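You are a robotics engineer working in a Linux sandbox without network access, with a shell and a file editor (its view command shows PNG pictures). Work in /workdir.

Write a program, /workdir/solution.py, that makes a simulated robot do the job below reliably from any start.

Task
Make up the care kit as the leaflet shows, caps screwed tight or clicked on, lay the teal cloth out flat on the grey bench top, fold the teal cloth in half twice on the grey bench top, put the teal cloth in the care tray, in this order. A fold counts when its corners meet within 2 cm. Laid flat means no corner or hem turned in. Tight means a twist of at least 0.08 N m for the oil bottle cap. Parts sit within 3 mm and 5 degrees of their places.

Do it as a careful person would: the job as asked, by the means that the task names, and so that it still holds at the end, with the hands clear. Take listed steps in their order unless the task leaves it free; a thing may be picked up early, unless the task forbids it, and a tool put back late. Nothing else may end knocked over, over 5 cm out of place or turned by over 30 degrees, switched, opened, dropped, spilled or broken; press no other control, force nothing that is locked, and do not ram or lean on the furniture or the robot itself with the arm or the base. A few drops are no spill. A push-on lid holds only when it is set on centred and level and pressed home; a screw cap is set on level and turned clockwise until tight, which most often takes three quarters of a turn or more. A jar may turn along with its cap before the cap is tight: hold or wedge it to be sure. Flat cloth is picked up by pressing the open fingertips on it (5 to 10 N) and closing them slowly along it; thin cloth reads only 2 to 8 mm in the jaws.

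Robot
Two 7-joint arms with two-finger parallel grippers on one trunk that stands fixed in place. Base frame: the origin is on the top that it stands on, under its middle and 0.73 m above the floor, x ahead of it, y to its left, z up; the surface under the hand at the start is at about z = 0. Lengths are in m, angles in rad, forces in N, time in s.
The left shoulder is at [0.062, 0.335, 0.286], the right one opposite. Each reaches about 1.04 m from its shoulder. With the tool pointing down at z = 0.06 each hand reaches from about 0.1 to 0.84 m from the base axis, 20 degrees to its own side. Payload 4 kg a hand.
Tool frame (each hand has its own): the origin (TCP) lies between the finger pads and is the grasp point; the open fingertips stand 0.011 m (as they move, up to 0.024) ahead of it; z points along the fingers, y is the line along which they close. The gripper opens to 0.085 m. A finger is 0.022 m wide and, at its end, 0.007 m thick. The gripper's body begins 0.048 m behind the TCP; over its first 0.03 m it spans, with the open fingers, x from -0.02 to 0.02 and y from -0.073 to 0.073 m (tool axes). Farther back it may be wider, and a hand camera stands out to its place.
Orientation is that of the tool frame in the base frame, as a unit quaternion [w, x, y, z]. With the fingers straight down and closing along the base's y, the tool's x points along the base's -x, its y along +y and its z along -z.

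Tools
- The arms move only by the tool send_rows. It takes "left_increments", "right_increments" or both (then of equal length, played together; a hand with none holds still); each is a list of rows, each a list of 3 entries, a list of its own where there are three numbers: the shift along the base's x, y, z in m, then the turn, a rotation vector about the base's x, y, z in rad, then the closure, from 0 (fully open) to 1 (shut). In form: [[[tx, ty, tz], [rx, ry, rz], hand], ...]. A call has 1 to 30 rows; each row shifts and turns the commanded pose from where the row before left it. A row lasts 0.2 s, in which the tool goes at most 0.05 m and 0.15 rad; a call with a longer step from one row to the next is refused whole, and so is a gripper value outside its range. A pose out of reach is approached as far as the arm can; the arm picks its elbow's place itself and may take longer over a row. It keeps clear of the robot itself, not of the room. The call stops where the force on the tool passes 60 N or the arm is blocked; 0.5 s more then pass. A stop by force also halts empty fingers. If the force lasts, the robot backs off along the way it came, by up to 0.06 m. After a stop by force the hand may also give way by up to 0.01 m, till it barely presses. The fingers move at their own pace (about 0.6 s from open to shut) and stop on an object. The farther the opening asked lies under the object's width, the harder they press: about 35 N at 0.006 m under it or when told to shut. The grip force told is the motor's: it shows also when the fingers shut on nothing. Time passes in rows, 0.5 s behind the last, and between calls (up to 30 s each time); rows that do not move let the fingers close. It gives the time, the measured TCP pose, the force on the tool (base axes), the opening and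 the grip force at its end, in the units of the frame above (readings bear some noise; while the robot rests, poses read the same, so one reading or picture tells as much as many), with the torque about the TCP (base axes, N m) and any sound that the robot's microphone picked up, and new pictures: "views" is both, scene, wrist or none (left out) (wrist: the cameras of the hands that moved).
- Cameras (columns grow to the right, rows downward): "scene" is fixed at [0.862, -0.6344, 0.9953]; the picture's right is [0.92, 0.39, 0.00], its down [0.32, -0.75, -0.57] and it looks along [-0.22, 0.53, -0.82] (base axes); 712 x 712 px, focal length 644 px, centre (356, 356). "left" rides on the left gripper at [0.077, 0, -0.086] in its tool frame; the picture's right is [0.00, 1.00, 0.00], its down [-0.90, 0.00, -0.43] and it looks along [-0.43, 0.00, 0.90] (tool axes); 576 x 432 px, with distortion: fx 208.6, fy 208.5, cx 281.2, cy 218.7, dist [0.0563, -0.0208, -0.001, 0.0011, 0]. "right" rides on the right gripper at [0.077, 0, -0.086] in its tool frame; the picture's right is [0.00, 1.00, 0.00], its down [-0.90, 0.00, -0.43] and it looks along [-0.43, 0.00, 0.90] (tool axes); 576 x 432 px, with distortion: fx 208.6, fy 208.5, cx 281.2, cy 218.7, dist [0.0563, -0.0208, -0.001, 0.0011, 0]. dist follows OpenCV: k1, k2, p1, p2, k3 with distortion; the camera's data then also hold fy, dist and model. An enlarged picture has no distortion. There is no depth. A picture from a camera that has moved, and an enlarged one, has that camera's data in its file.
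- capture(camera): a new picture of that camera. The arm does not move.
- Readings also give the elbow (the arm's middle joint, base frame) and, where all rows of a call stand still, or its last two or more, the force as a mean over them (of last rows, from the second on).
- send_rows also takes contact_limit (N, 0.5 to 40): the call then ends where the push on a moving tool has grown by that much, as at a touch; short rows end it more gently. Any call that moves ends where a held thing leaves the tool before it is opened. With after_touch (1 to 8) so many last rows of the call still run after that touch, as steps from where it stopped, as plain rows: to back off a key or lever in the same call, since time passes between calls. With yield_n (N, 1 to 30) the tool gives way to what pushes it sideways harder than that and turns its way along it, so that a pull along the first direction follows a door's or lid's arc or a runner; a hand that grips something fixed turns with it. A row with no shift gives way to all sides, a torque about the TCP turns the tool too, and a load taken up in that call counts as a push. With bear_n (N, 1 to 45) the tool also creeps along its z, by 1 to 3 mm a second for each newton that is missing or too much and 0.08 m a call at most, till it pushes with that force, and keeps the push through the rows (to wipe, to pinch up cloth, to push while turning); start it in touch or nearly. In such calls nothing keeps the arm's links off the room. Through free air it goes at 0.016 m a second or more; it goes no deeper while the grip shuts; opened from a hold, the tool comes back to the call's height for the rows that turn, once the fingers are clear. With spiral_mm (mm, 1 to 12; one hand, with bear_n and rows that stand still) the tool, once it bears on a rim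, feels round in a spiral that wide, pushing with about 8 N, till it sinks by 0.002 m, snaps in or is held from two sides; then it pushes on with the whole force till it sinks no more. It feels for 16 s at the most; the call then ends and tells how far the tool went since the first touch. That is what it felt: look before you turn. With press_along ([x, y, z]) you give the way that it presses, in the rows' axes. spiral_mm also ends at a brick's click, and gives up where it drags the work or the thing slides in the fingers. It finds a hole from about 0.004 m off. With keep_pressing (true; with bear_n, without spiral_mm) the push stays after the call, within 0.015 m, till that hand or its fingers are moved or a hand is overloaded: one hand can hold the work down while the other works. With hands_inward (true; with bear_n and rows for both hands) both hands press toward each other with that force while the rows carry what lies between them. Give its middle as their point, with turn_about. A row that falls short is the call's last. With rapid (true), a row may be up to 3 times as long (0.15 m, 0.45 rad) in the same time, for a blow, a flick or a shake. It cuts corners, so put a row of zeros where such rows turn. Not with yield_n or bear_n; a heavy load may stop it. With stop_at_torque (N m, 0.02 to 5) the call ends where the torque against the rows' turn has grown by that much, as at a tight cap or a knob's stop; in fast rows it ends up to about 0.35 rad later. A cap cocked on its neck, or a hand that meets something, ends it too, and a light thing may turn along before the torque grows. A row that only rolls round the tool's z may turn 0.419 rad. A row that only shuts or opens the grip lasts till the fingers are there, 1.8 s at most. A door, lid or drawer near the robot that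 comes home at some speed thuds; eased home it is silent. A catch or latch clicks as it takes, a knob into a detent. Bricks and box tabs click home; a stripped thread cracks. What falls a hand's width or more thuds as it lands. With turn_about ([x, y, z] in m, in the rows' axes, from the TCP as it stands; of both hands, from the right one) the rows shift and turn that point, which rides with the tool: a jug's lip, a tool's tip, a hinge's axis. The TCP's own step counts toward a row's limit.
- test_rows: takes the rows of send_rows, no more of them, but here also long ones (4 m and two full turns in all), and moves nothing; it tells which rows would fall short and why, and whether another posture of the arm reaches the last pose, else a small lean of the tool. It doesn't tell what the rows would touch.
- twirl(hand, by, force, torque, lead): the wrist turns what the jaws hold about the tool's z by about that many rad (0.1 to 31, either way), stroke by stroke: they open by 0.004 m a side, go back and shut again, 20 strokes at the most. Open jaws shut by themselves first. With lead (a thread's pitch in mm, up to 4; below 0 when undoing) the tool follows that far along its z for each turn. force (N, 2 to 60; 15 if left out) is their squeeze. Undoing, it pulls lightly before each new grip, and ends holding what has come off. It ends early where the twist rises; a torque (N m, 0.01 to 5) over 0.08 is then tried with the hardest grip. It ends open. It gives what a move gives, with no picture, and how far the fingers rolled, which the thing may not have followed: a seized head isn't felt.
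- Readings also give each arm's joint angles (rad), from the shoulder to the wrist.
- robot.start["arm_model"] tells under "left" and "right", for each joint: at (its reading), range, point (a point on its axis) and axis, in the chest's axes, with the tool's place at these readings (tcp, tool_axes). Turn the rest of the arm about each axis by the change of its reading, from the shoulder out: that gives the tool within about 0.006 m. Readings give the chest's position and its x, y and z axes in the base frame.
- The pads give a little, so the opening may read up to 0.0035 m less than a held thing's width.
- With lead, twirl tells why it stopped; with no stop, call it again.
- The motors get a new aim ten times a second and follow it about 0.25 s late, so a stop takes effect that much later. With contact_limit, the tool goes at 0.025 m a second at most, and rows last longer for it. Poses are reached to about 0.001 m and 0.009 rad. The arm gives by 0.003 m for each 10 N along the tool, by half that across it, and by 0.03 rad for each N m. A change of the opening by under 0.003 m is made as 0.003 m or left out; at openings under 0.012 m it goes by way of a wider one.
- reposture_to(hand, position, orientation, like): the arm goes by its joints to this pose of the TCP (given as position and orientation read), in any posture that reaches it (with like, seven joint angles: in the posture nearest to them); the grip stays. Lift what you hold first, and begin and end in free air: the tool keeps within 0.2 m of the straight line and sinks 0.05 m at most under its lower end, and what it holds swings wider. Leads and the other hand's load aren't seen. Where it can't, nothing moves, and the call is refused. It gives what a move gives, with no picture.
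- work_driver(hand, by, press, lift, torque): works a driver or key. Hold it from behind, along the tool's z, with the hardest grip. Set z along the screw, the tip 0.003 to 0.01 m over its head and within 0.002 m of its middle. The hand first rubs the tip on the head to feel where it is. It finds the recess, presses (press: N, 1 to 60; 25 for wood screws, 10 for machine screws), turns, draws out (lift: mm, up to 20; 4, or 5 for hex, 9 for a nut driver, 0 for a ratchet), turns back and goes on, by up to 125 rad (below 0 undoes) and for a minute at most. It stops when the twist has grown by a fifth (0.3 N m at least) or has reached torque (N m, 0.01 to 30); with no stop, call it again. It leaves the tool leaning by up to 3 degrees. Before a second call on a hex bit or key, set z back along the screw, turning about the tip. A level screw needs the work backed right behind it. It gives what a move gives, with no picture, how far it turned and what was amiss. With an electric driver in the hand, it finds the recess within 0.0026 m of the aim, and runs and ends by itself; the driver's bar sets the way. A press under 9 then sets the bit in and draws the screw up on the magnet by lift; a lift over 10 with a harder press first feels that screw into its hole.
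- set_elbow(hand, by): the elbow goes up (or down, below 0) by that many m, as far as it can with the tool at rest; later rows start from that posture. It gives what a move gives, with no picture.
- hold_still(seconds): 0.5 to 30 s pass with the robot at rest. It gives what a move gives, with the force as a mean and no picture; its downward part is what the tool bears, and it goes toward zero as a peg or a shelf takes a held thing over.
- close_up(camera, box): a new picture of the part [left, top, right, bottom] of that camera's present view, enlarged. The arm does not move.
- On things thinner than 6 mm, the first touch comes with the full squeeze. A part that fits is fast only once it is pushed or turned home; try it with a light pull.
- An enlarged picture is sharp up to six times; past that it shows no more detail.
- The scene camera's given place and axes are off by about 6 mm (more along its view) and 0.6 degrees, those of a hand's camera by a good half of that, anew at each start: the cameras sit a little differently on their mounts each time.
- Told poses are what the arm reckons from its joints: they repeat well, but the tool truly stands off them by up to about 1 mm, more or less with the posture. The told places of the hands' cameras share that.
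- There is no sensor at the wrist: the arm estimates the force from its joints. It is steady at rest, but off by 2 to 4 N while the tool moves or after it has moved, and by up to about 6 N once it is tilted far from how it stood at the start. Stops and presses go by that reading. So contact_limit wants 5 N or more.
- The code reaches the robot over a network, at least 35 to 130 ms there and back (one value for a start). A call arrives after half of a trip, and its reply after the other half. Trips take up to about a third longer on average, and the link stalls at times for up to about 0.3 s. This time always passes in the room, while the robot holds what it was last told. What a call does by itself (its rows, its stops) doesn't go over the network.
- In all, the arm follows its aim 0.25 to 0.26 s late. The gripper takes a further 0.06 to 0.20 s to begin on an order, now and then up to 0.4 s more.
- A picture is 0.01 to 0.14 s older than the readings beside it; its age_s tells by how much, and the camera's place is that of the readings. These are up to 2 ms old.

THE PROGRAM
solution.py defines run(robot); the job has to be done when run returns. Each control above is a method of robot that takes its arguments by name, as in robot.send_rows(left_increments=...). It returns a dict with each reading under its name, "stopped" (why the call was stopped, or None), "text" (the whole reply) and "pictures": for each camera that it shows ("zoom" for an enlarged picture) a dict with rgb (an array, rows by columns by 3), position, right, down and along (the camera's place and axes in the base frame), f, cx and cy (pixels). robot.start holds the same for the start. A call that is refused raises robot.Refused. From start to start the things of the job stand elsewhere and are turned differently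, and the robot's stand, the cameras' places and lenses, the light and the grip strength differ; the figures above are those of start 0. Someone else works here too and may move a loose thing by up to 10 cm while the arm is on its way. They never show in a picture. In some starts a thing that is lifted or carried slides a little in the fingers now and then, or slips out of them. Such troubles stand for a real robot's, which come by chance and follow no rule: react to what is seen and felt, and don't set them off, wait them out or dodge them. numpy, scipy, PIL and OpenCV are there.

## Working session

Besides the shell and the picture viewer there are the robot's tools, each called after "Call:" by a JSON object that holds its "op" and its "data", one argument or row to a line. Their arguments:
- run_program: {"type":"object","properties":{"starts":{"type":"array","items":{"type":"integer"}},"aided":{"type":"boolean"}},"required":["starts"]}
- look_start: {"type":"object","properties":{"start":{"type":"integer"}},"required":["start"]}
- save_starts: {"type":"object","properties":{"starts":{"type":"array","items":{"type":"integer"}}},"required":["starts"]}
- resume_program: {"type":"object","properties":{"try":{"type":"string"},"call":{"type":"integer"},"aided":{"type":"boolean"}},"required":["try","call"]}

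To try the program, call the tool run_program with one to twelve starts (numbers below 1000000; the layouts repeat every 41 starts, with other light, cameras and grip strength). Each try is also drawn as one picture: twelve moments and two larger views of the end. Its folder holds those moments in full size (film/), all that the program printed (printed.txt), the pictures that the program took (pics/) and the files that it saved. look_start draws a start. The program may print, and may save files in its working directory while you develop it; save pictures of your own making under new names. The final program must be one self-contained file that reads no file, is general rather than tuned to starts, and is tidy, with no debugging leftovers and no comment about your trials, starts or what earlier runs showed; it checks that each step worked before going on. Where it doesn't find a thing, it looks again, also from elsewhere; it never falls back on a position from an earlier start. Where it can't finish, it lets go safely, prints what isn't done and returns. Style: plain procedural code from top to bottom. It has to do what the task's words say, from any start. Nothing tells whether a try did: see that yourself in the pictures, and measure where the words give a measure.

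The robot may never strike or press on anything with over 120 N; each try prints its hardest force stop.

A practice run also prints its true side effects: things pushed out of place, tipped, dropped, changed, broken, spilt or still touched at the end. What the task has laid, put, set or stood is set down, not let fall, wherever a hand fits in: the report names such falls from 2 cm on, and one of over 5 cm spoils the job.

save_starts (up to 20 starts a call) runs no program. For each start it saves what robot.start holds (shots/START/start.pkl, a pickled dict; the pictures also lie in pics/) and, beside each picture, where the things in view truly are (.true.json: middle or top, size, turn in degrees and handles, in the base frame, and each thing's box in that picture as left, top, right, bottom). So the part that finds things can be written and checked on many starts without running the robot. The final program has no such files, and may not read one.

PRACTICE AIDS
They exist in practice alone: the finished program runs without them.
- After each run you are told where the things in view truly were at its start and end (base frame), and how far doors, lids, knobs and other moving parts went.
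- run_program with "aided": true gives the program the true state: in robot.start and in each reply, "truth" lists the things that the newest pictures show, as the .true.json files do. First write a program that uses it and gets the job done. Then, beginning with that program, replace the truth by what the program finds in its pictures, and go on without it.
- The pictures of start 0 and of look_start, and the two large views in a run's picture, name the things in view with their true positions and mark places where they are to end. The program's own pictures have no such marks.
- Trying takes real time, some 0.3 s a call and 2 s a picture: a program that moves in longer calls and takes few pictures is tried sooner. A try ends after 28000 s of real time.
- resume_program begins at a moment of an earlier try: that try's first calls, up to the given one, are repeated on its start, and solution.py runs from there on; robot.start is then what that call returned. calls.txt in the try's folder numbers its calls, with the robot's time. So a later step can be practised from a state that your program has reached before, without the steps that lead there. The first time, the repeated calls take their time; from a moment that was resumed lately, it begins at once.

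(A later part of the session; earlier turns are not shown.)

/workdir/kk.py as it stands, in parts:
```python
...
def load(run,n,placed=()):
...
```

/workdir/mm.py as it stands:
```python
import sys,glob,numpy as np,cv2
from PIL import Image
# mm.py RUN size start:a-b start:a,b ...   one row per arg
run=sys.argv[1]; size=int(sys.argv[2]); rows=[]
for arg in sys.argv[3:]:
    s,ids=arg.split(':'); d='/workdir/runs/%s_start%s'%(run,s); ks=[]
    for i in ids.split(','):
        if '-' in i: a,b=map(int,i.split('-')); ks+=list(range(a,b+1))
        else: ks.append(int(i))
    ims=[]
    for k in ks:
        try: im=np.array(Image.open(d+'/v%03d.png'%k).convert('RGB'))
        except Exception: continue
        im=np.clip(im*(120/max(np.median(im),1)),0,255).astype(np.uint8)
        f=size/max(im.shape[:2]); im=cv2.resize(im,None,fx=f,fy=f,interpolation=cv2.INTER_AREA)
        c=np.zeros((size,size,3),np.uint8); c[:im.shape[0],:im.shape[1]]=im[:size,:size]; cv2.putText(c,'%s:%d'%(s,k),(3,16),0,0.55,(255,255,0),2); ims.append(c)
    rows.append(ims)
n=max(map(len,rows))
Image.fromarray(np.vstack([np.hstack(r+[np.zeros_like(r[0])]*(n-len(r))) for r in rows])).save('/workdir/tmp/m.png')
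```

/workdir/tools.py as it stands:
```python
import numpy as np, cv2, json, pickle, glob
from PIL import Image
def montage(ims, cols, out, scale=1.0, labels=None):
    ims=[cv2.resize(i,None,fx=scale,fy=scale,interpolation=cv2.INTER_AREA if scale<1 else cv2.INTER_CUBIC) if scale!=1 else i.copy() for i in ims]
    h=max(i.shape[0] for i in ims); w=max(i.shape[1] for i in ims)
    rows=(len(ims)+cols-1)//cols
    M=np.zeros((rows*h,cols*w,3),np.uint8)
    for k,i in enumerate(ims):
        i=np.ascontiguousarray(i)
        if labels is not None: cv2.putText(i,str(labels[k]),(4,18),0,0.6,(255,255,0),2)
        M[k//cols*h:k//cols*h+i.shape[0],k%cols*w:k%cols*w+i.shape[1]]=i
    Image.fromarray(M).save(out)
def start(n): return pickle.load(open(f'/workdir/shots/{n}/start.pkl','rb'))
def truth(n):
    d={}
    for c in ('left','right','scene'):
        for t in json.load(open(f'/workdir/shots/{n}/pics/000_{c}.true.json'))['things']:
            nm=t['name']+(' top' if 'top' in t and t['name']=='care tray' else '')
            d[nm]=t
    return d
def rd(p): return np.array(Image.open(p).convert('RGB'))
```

View /workdir/tmp/m.png

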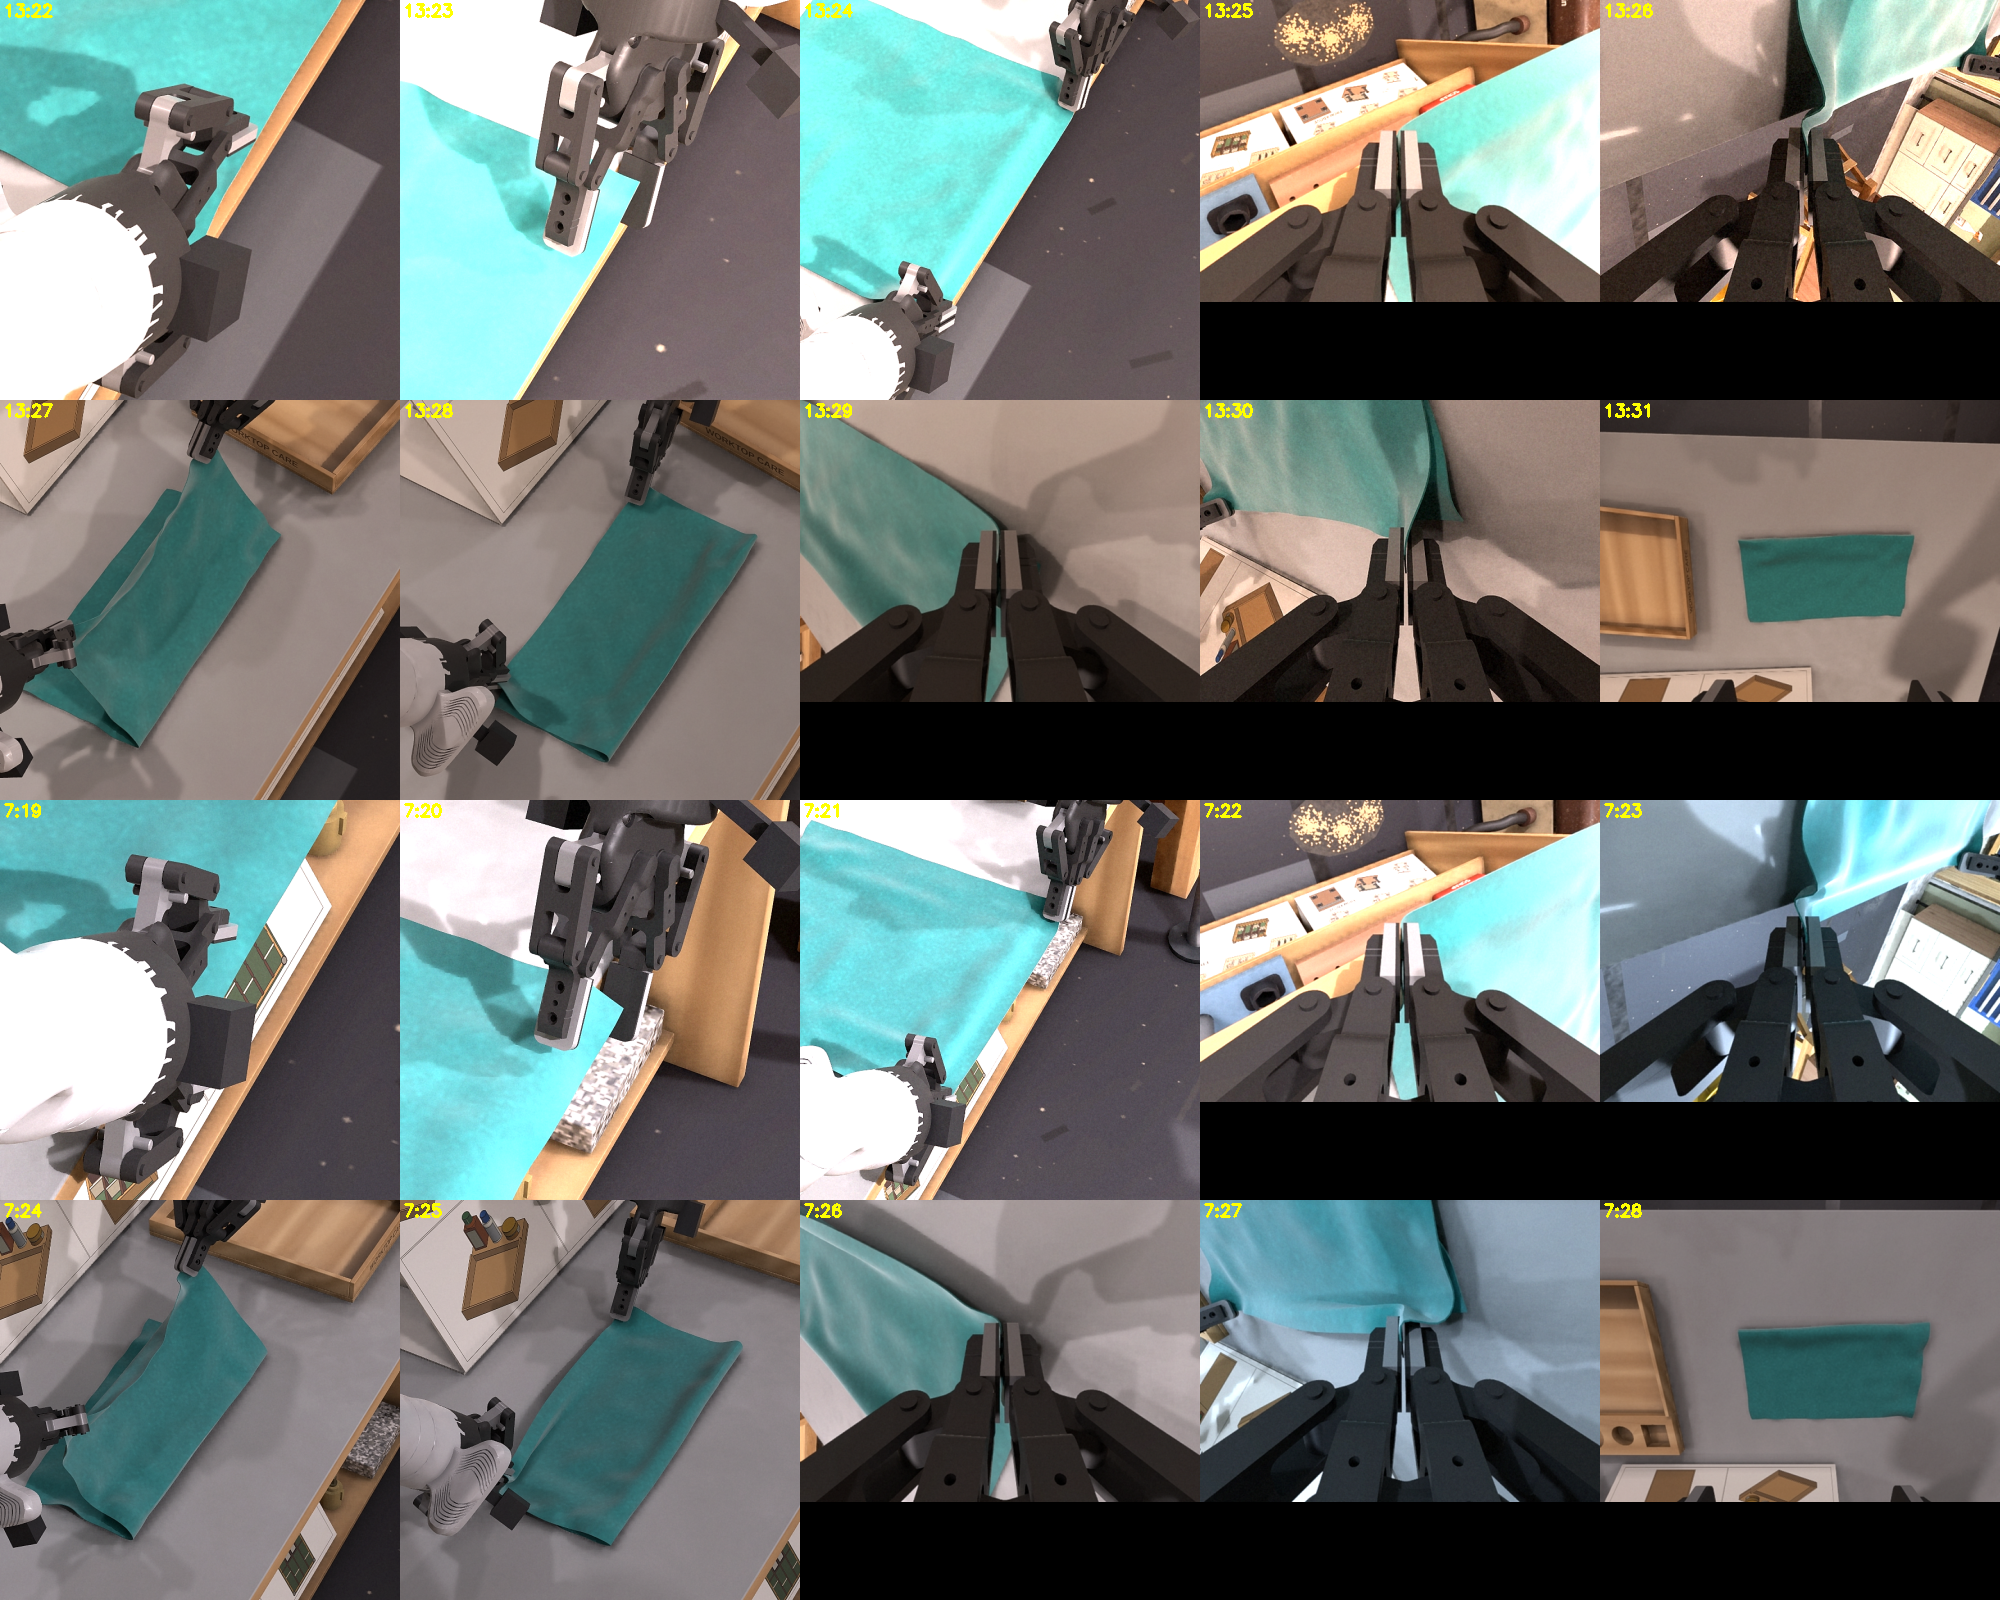

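```bash
cd /workdir && tail -12 runs/034_start1/log.txt | cut -c1-300; echo; tail -12 runs/034_start2/log.txt | cut -c1-300; for s in 11 13; do echo == $s; awk '/TRUTH.* slid2 /{p=1} /TRUTH.* fold2 /{p=0} p' runs/034_start$s/log.txt | grep "mv" | sed -E 's/gap [^F]*F \[[^]]*\]//g; s/e \[[^]]*\]//g' | cut -c1-170; done; python3 mm.py 034 400 1:41-45 7:35-39
```

```text
  mv t=345.6 w=1391 (r 14 [0.628, -0.0193, 0.0141] e [-0.4, -0.4, 0.1] gap 0.0853 0.1 F [0.5, -0.6, -0.8] q7 -0.438 )
  mv t=348.6 w=1413 (r 12 [0.6919, -0.0313, 0.013] e [-0.5, 0.8, -2.1] gap 0.0856 0.3 F [-2.4, -0.2, 5.5] q7 -0.438 )
  mv t=352.4 w=1420 (r 5 [0.6924, -0.083, 0.1996] e [0.5, -1.7, -3.4] gap 0.0853 0.0 F [-0.4, 0.2, 0.0] q7 -0.361 )
  mv t=355.9 w=1425 (l 11 [0.5283, -0.0323, 0.3435] e [0.3, -0.2, -0.5] gap 0.0853 0.0 F [1.4, 0.8, -1.1] q7 -0.592 ) (r 11 [0.4201, -0.4491, 0.2799] e [0.1, 0.9, -0.1] gap 0.0853 0.0 F [-0.7, -0.8, -0.3] q7 0.36 )
  snap 42 left
  mv t=357.7 w=1428 (l 2 [0.5284, -0.0379, 0.3442] e [0.4, -0.0, 0.2] gap 0.0853 0.1 F [1.4, 0.1, -1.1] q7 -0.6 ) (r 2 [0.4202, -0.4497, 0.2795] e [0.2, 0.3, -0.5] gap 0.0853 0.2 F [0.4, -0.5, -0.1] q7 0.361 )
  snap 43 left
  mv t=358.7 w=1431 (l 2 [0.5284, -0.0379, 0.3442] e [0.4, 0.2, 0.2] gap 0.0853 0.0 F [1.4, 0.1, -1.0] q7 -0.6 ) (r 2 [0.4202, -0.4496, 0.2797] e [0.2, 0.4, -0.3] gap 0.0853 0.1 F [0.6, -0.5, 0.1] q7 0.361 )
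  snap 44 left
  mv t=359.8 w=1433 (l 2 [0.5284, -0.0379, 0.3442] e [0.4, 0.2, 0.2] gap 0.0853 0.1 F [1.4, 0.1, -1.1] q7 -0.6 ) (r 2 [0.4202, -0.4496, 0.2797] e [0.2, 0.4, -0.3] gap 0.0853 0.1 F [0.5, -0.6, -0.2] q7 0.361 )
  snap 45 left
FAILED the cloth was not found

FOLD [[0.7545, 0.0343, 0.003], [0.7565, -0.0695, 0.003]] [[0.4529, 0.0195, 0.015], [0.4668, -0.0751, 0.015]] (0.013 0.013)
  mv t=361.3 w=1419 (l 17 [0.7391, 0.0466, 0.0405] e [222.8, 7.7, -83.3] gap 0.0021 28.6 F [-0.1, -5.0, -2.0] q7 0.6 OFF) (r 17 [0.7463, -0.0842, 0.0314] e [218.7, 6.0, -92.4] gap 0.0021 28.5 F [1.3, 7.1, 1.1] q7 3.058 OFF) hardest press of base, trunk or arm so far: 42 N stops so far: 1
  mv t=363.4 w=1431 (l 26 [0.7242, 0.0499, 0.0398] e [268.4, -11.3, -89.9] gap 0.0199 0.1 F [0.1, 1.1, -1.4] q7 0.749 OFF) (r 26 [0.7461, -0.0871, 0.0325] e [276.4, 29.7, -97.2] gap 0.0199 0.1 F [0.1, -0.7, 1.7] q7 3.061 OFF) hardest press of base, trunk or arm so far: 42 N stops so far: 1
  mv t=369.9 w=1445 (l 29 [0.5223, -0.0298, 0.3458] e [1.3, 0.2, 1.8] gap 0.0848 0.0 F [0.9, 0.5, 0.0] q7 -0.62 ) (r 29 [0.4205, -0.4508, 0.2799] e [0.5, -0.8, -0.1] gap 0.0853 0.1 F [0.0, 0.2, 1.6] q7 -0.621 ) hardest press of base, trunk or arm so far: 42 N stops so far: 1
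  snap 48 left
  mv t=371.1 w=1448 (l 2 [0.5276, -0.0176, 0.3439] e [-0.4, 0.6, -0.1] gap 0.0848 0.0 F [-0.1, 0.7, -0.7] q7 -0.592 ) (r 2 [0.421, -0.4503, 0.2797] e [1.0, -0.3, -0.3] gap 0.0853 0.1 F [0.1, 0.2, 1.7] q7 -0.62 ) hardest press of base, trunk or arm so far: 42 N stops so far: 1
  snap 49 left
  mv t=372.2 w=1451 (l 2 [0.5278, -0.0175, 0.344] e [-0.2, 0.7, 0.0] gap 0.0848 0.1 F [0.1, 0.6, -0.5] q7 -0.59 ) (r 2 [0.4211, -0.4501, 0.2797] e [1.1, -0.1, -0.3] gap 0.0853 0.1 F [0.1, 0.1, 1.8] q7 -0.62 ) hardest press of base, trunk or arm so far: 42 N stops so far: 1
  snap 50 left
  mv t=373.4 w=1453 (l 2 [0.5284, -0.0187, 0.3442] e [0.4, -0.1, 0.2] gap 0.0853 0.0 F [0.5, 0.6, -0.6] q7 -0.59 ) (r 2 [0.4212, -0.45, 0.2795] e [1.2, 0.0, -0.5] gap 0.0853 0.0 F [0.3, -0.4, 1.4] q7 -0.62 ) hardest press of base, trunk or arm so far: 42 N stops so far: 1
  snap 51 left
FAILED the cloth was not found
== 11
  mv t=274.8 w=1091 (l 9 [0.4509, 0.3999, 0.3293]   q7 0.272 )
  mv t=278.3 w=1099 (r 14 [0.6293, -0.0165, 0.0141]   q7 -0.506 )
  mv t=281.3 w=1114 (r 12 [0.6924, -0.0157, 0.013]   q7 -0.527 )
  mv t=282.8 w=1118 (r 5 [0.6923, -0.0655, 0.2011]   q7 -0.433 )
  mv t=286.3 w=1123 (l 11 [0.5292, -0.0147, 0.3457]   q7 -0.578 ) (r 11 [0.4215, -0.449, 0.2783]   q7 0.344 )
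  mv t=295.1 w=1137 (l 28 [0.7493, 0.074, 0.075]   q7 0.281 ) (r 28 [0.7486, -0.1126, 0.0759]   q7 3.063 )
  mv t=297.5 w=1141 (l 5 [0.748, 0.073, 0.0117]   q7 0.396 ) (r 5 [0.7505, -0.1103, 0.0068]   q7 3.063 )
  mv t=298.9 w=1144 (r 4 [0.7503, -0.0671, 0.0064]   q7 3.021 )
  mv t=302.3 w=1159 (r 14 [0.7563, -0.0847, 0.0205]   q7 3.025 )
  mv t=303.7 w=1166 (l 4 [0.7471, 0.0313, 0.0115]   q7 0.347 )
  mv t=306.9 w=1183 (l 13 [0.754, 0.0493, 0.0232]   q7 0.33 )
  mv t=309.5 w=1204 (l 17 [0.7399, 0.0512, 0.0398]   q7 0.611 OFF) (r 17 [0.7477, -0.0851, 0.0324]   q7 3.06 OFF)
  mv t=311.5 w=1215 (l 26 [0.7244, 0.0507, 0.0403]   q7 0.768 OFF) (r 26 [0.7469, -0.0854, 0.0327]   q7 3.067 OFF)
  mv t=318.0 w=1230 (l 29 [0.5218, -0.0302, 0.3453]   q7 -0.604 ) (r 29 [0.4189, -0.4504, 0.2798]   q7 -0.623 )
  mv t=319.1 w=1233 (l 2 [0.5289, -0.025, 0.3446]   q7 -0.59 ) (r 2 [0.4189, -0.4505, 0.2798]   q7 -0.621 )
== 13
  mv t=262.8 w=938 (l 9 [0.4513, 0.3996, 0.3287]   q7 0.251 )
  mv t=267.0 w=947 (r 14 [0.6284, -0.0217, 0.0137]   q7 -0.499 )
  mv t=270.1 w=962 (r 12 [0.6938, -0.053, 0.0129]   q7 -0.429 )
  mv t=274.0 w=971 (r 5 [0.6925, -0.1043, 0.1991]   q7 -0.353 )
  mv t=277.7 w=975 (l 11 [0.5291, -0.0557, 0.3422]   q7 -0.66 ) (r 11 [0.4217, -0.4495, 0.2799]   q7 0.344 )
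  mv t=284.4 w=986 (l 25 [0.7495, 0.0378, 0.0763]   q7 0.209 ) (r 25 [0.7525, -0.1503, 0.0768]   q7 -2.559 )
  mv t=287.1 w=991 (l 5 [0.7464, 0.0357, 0.0119]   q7 0.323 ) (r 5 [0.752, -0.1501, 0.0054]   q7 -2.496 )
  mv t=288.5 w=993 (r 4 [0.752, -0.1063, 0.0058]   q7 -2.529 )
  mv t=293.0 w=1009 (r 14 [0.7588, -0.1243, 0.0216]   q7 -2.534 )
  mv t=294.4 w=1018 (l 4 [0.7459, -0.0059, 0.0113]   q7 0.278 )
  mv t=298.6 w=1042 (l 13 [0.7523, 0.0074, 0.0256]   q7 0.272 )
  mv t=304.0 w=1078 (l 17 [0.5266, 0.0012, 0.1219]   q7 2.248 ) (r 17 [0.5289, -0.1301, 0.1212]   q7 -0.127 )
  mv t=306.2 w=1093 (l 7 [0.4684, -0.0087, 0.034]   q7 2.517 ) (r 7 [0.4706, -0.1333, 0.0345]   q7 0.658 )
  mv t=310.0 w=1116 (l 9 [0.4712, 0.0222, 0.1288]   q7 2.55 ) (r 9 [0.4752, -0.1649, 0.1294]   q7 0.421 )
  mv t=315.8 w=1124 (l 22 [0.5215, -0.0968, 0.344]   q7 -0.71 ) (r 22 [0.4191, -0.4502, 0.2798]   q7 0.36 )Traceback (most recent call last):
  File "/workdir/mm.py", line 19, in <module>
    Image.fromarray(np.vstack([np.hstack(r+[np.zeros_like(r[0])]*(n-len(r))) for r in rows])).save('/workdir/tmp/m.png')
                                                          ~^^^
IndexError: list index out of range
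```

View /workdir/tmp/m.png

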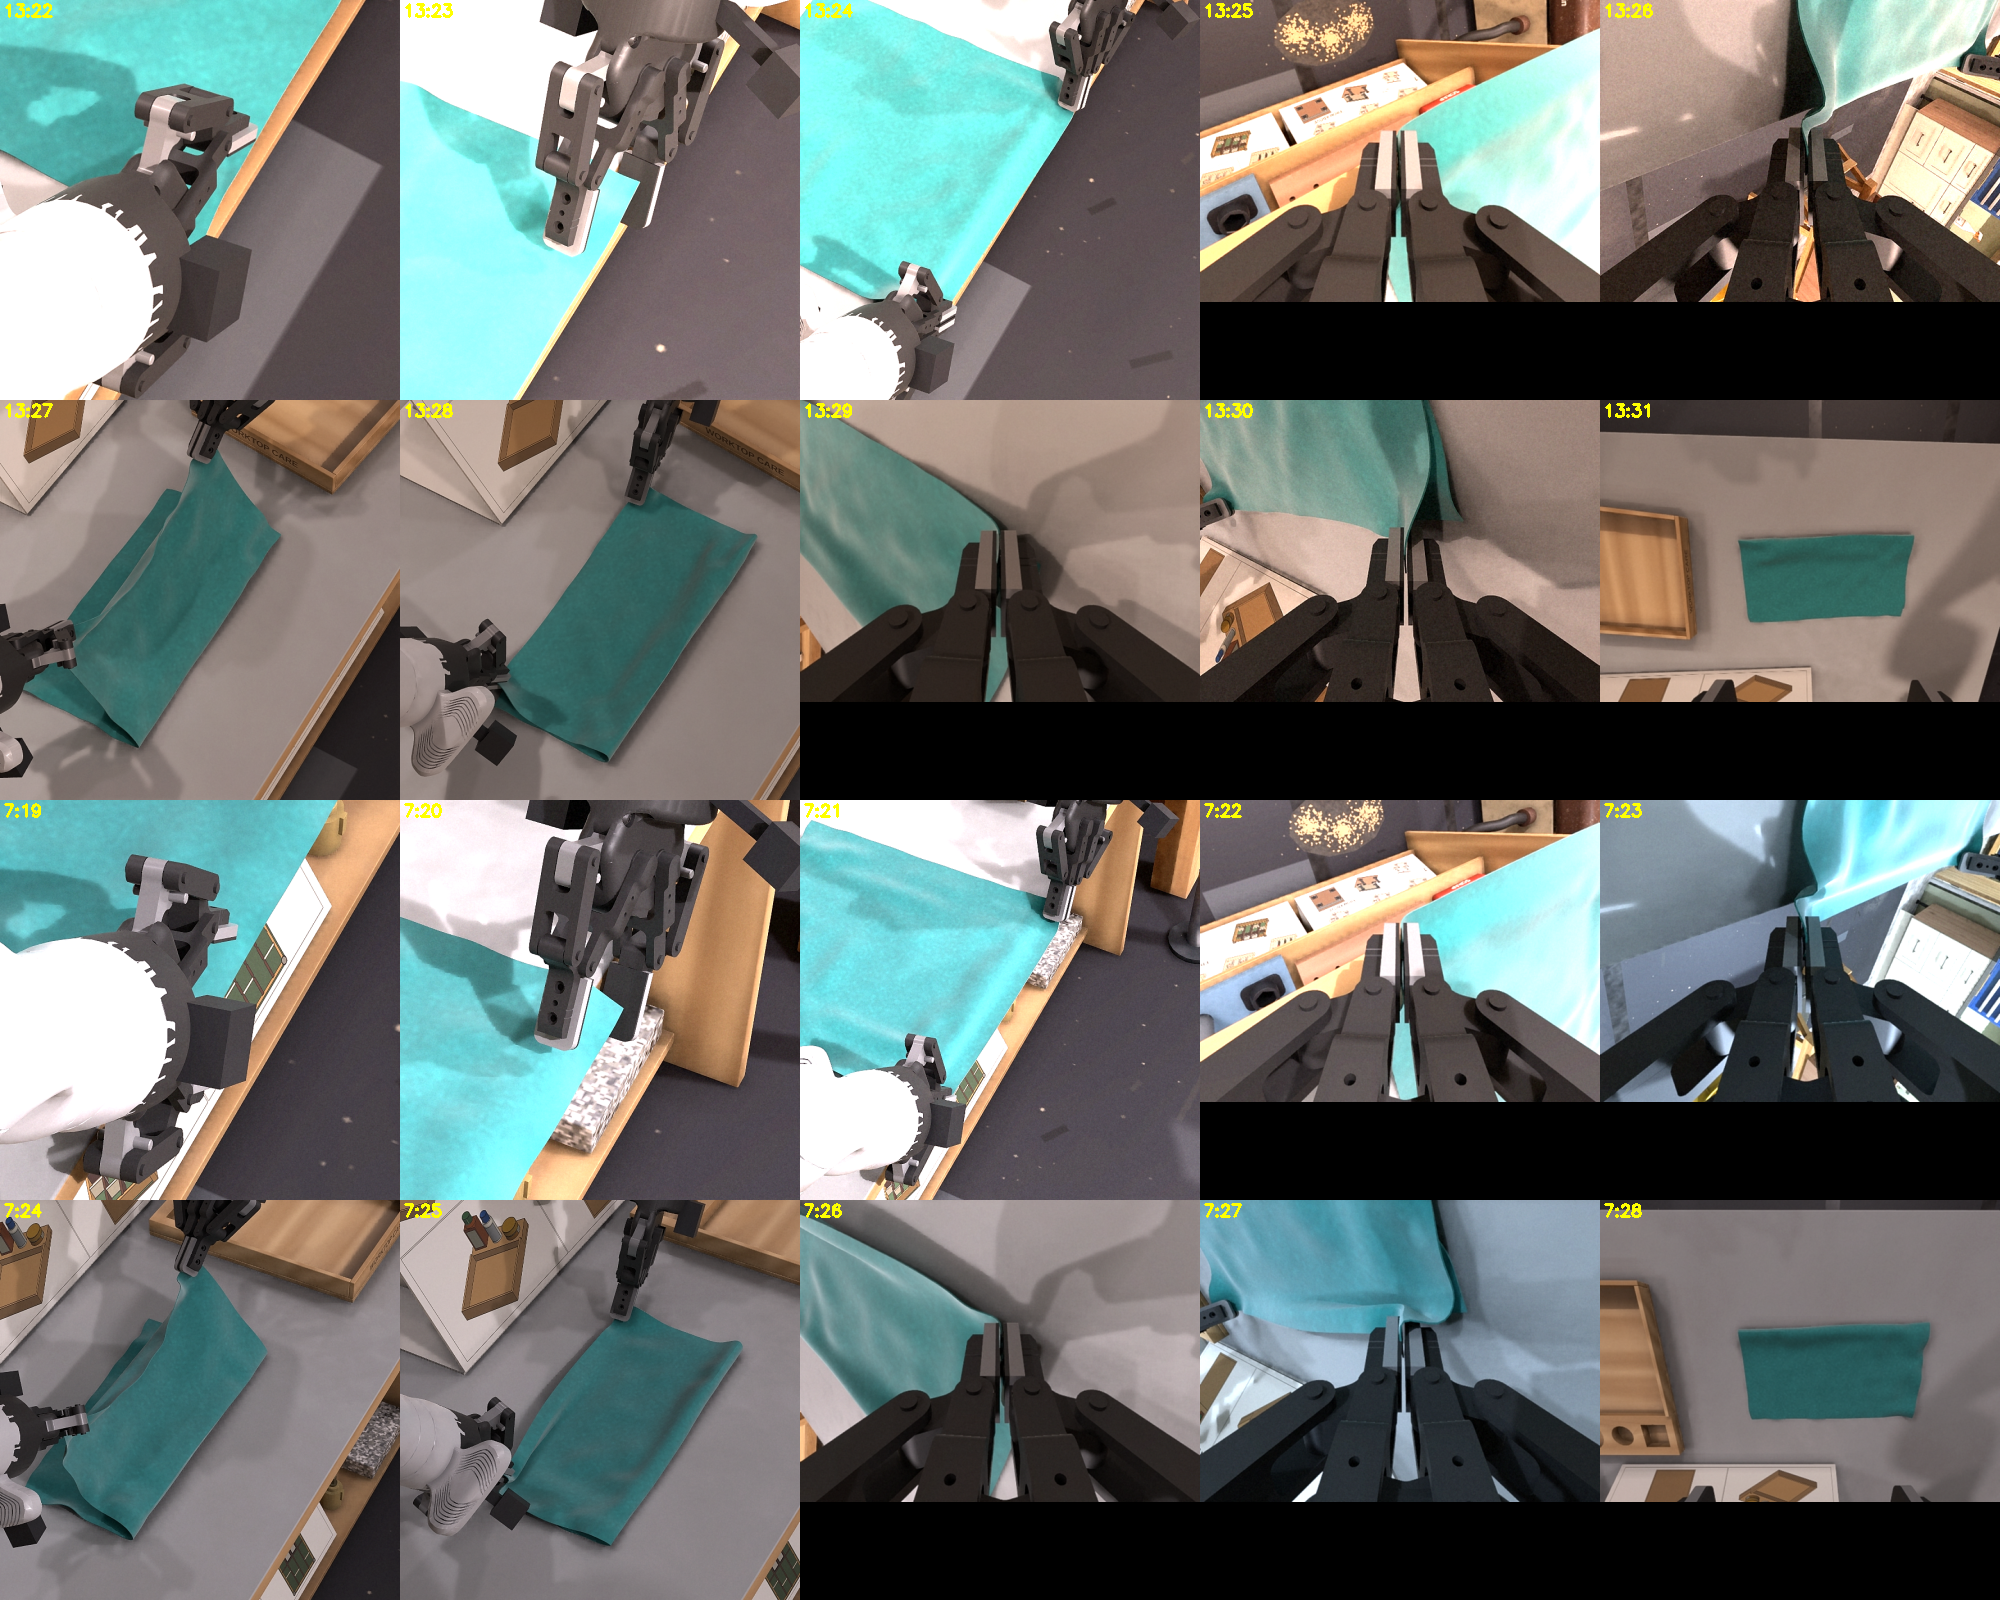

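```bash
cd /workdir && tail -3 runs/034_start7/log.txt | cut -c1-100; python3 mm.py 034 500 1:41,42,45 2:48,51 && python3 - <<'E'
import pickle
for k in (41,42,45):
    v=pickle.load(open('/workdir/runs/034_start1/v%03d.pkl'%k,'rb')); print(v['f'],v['cx'],v['cy'],v['p'])
E
```

```text
  mv t=226.5 w=853 (l 2 [0.5282, -0.0275, 0.3448] e [0.2, -0.1, 0.8] gap 0.0853 0.0 F [0.5, 1.1, 0.4
  snap 34 left
FAILED the cloth was not found
350.7 286.4 354.1 [ 0.59558334 -0.02145382  0.43030195]
368.3 286.5 378.5 [ 0.60207653 -0.03405149  0.42950861]
370.5 286.5 377.7 [ 0.6018772  -0.03975217  0.42990826]
```

View /workdir/tmp/m.png

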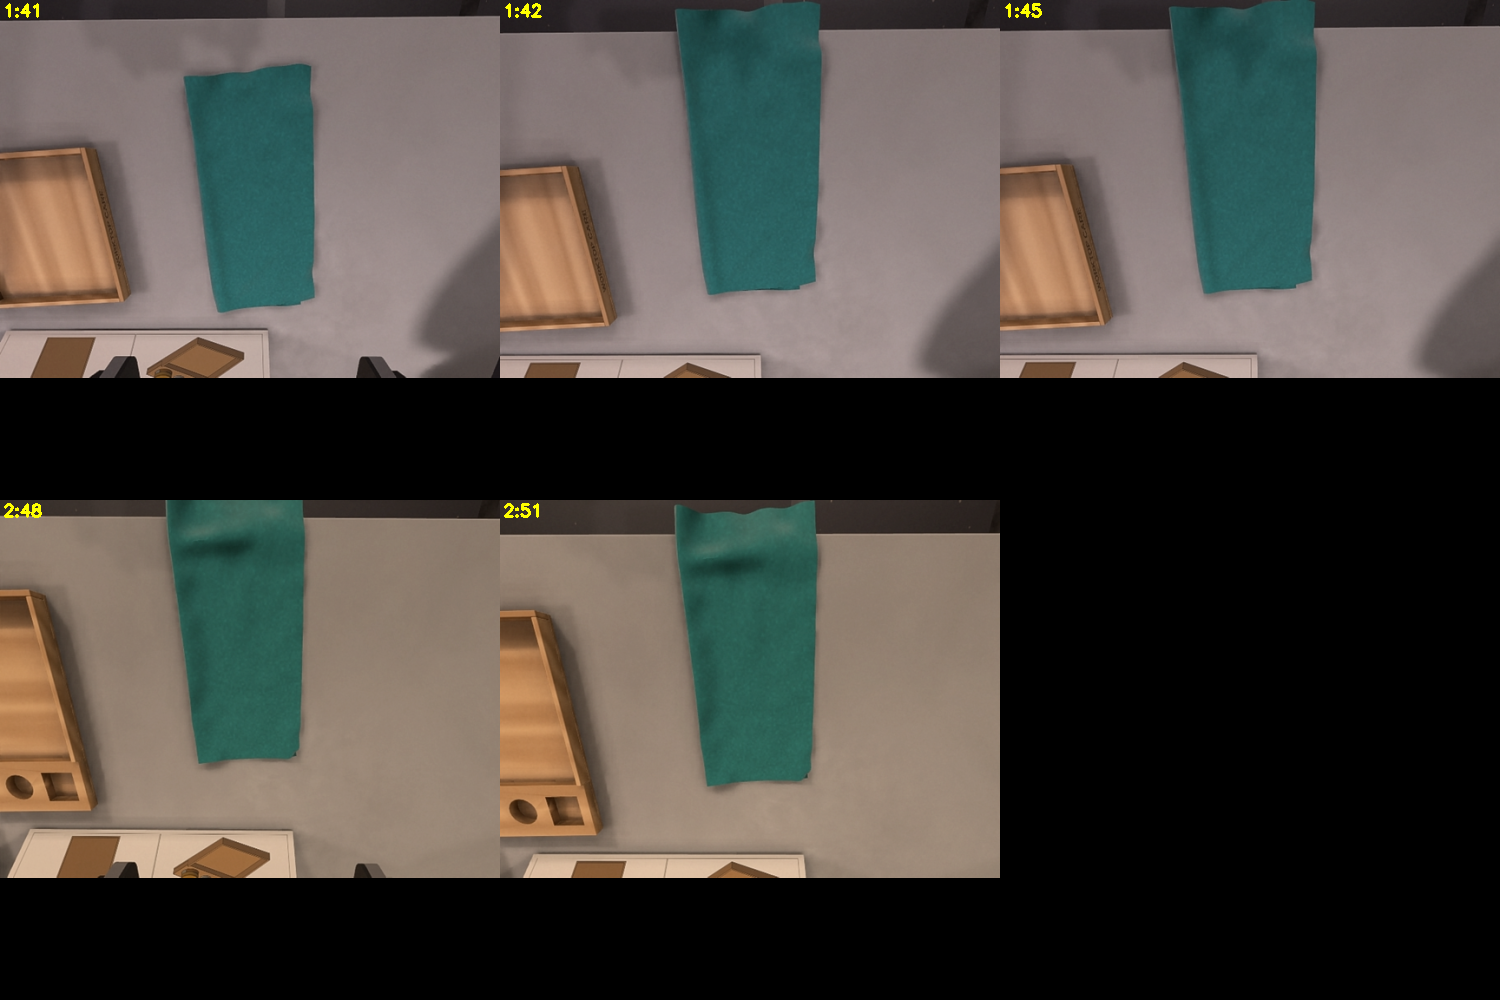

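```bash
cd /workdir && cat plans.py; python3 - <<'E'
import glob,numpy as np,cv2
from PIL import Image
def sheet(run,specs,size=280,n=7):
    rows=[]
    for s,a,b in specs:
        fs=sorted(glob.glob('/workdir/runs/%s_start%d/d*_plan.png'%(run,s)))[a:b]
        ims=[cv2.resize(np.array(Image.open(f)),(size,size*440//480),interpolation=cv2.INTER_AREA) for f in fs]
        while len(ims)%n: ims.append(np.zeros_like(ims[0]))
        rows+=[np.hstack(ims[i:i+n]) for i in range(0,len(ims),n)]
    Image.fromarray(np.vstack(rows)).save('/workdir/tmp/m.png')
sheet('034',[(9,0,21),(25,0,21)])
E
```

```text
import sys
from tools import *
ids=sys.argv[3].split(',') if len(sys.argv)>3 else None
ds=sorted(glob.glob(f'runs/{sys.argv[1]}*'),key=lambda d:int(''.join(c for c in d.split('start')[-1].split('_')[0] if c.isdigit()) or 0))
rows=[[rd(f) for f in sorted(glob.glob(d+'/d*plan*png'))] for d in ds if ids is None or d.split('start')[-1] in ids]
n=min(max(map(len,rows)),int(sys.argv[4]) if len(sys.argv)>4 else 9); ims=[]
for r in rows:
    for k in range(0,max(len(r),1),n): ims+=r[k:k+n]+[np.zeros((2,2,3),np.uint8)+0]*(n-len(r[k:k+n]))
ims=[i if i.shape[0]>2 else np.zeros((20,20,3),np.uint8) for i in ims]
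montage(ims,n,'tmp/m.png',float(sys.argv[2]))
```

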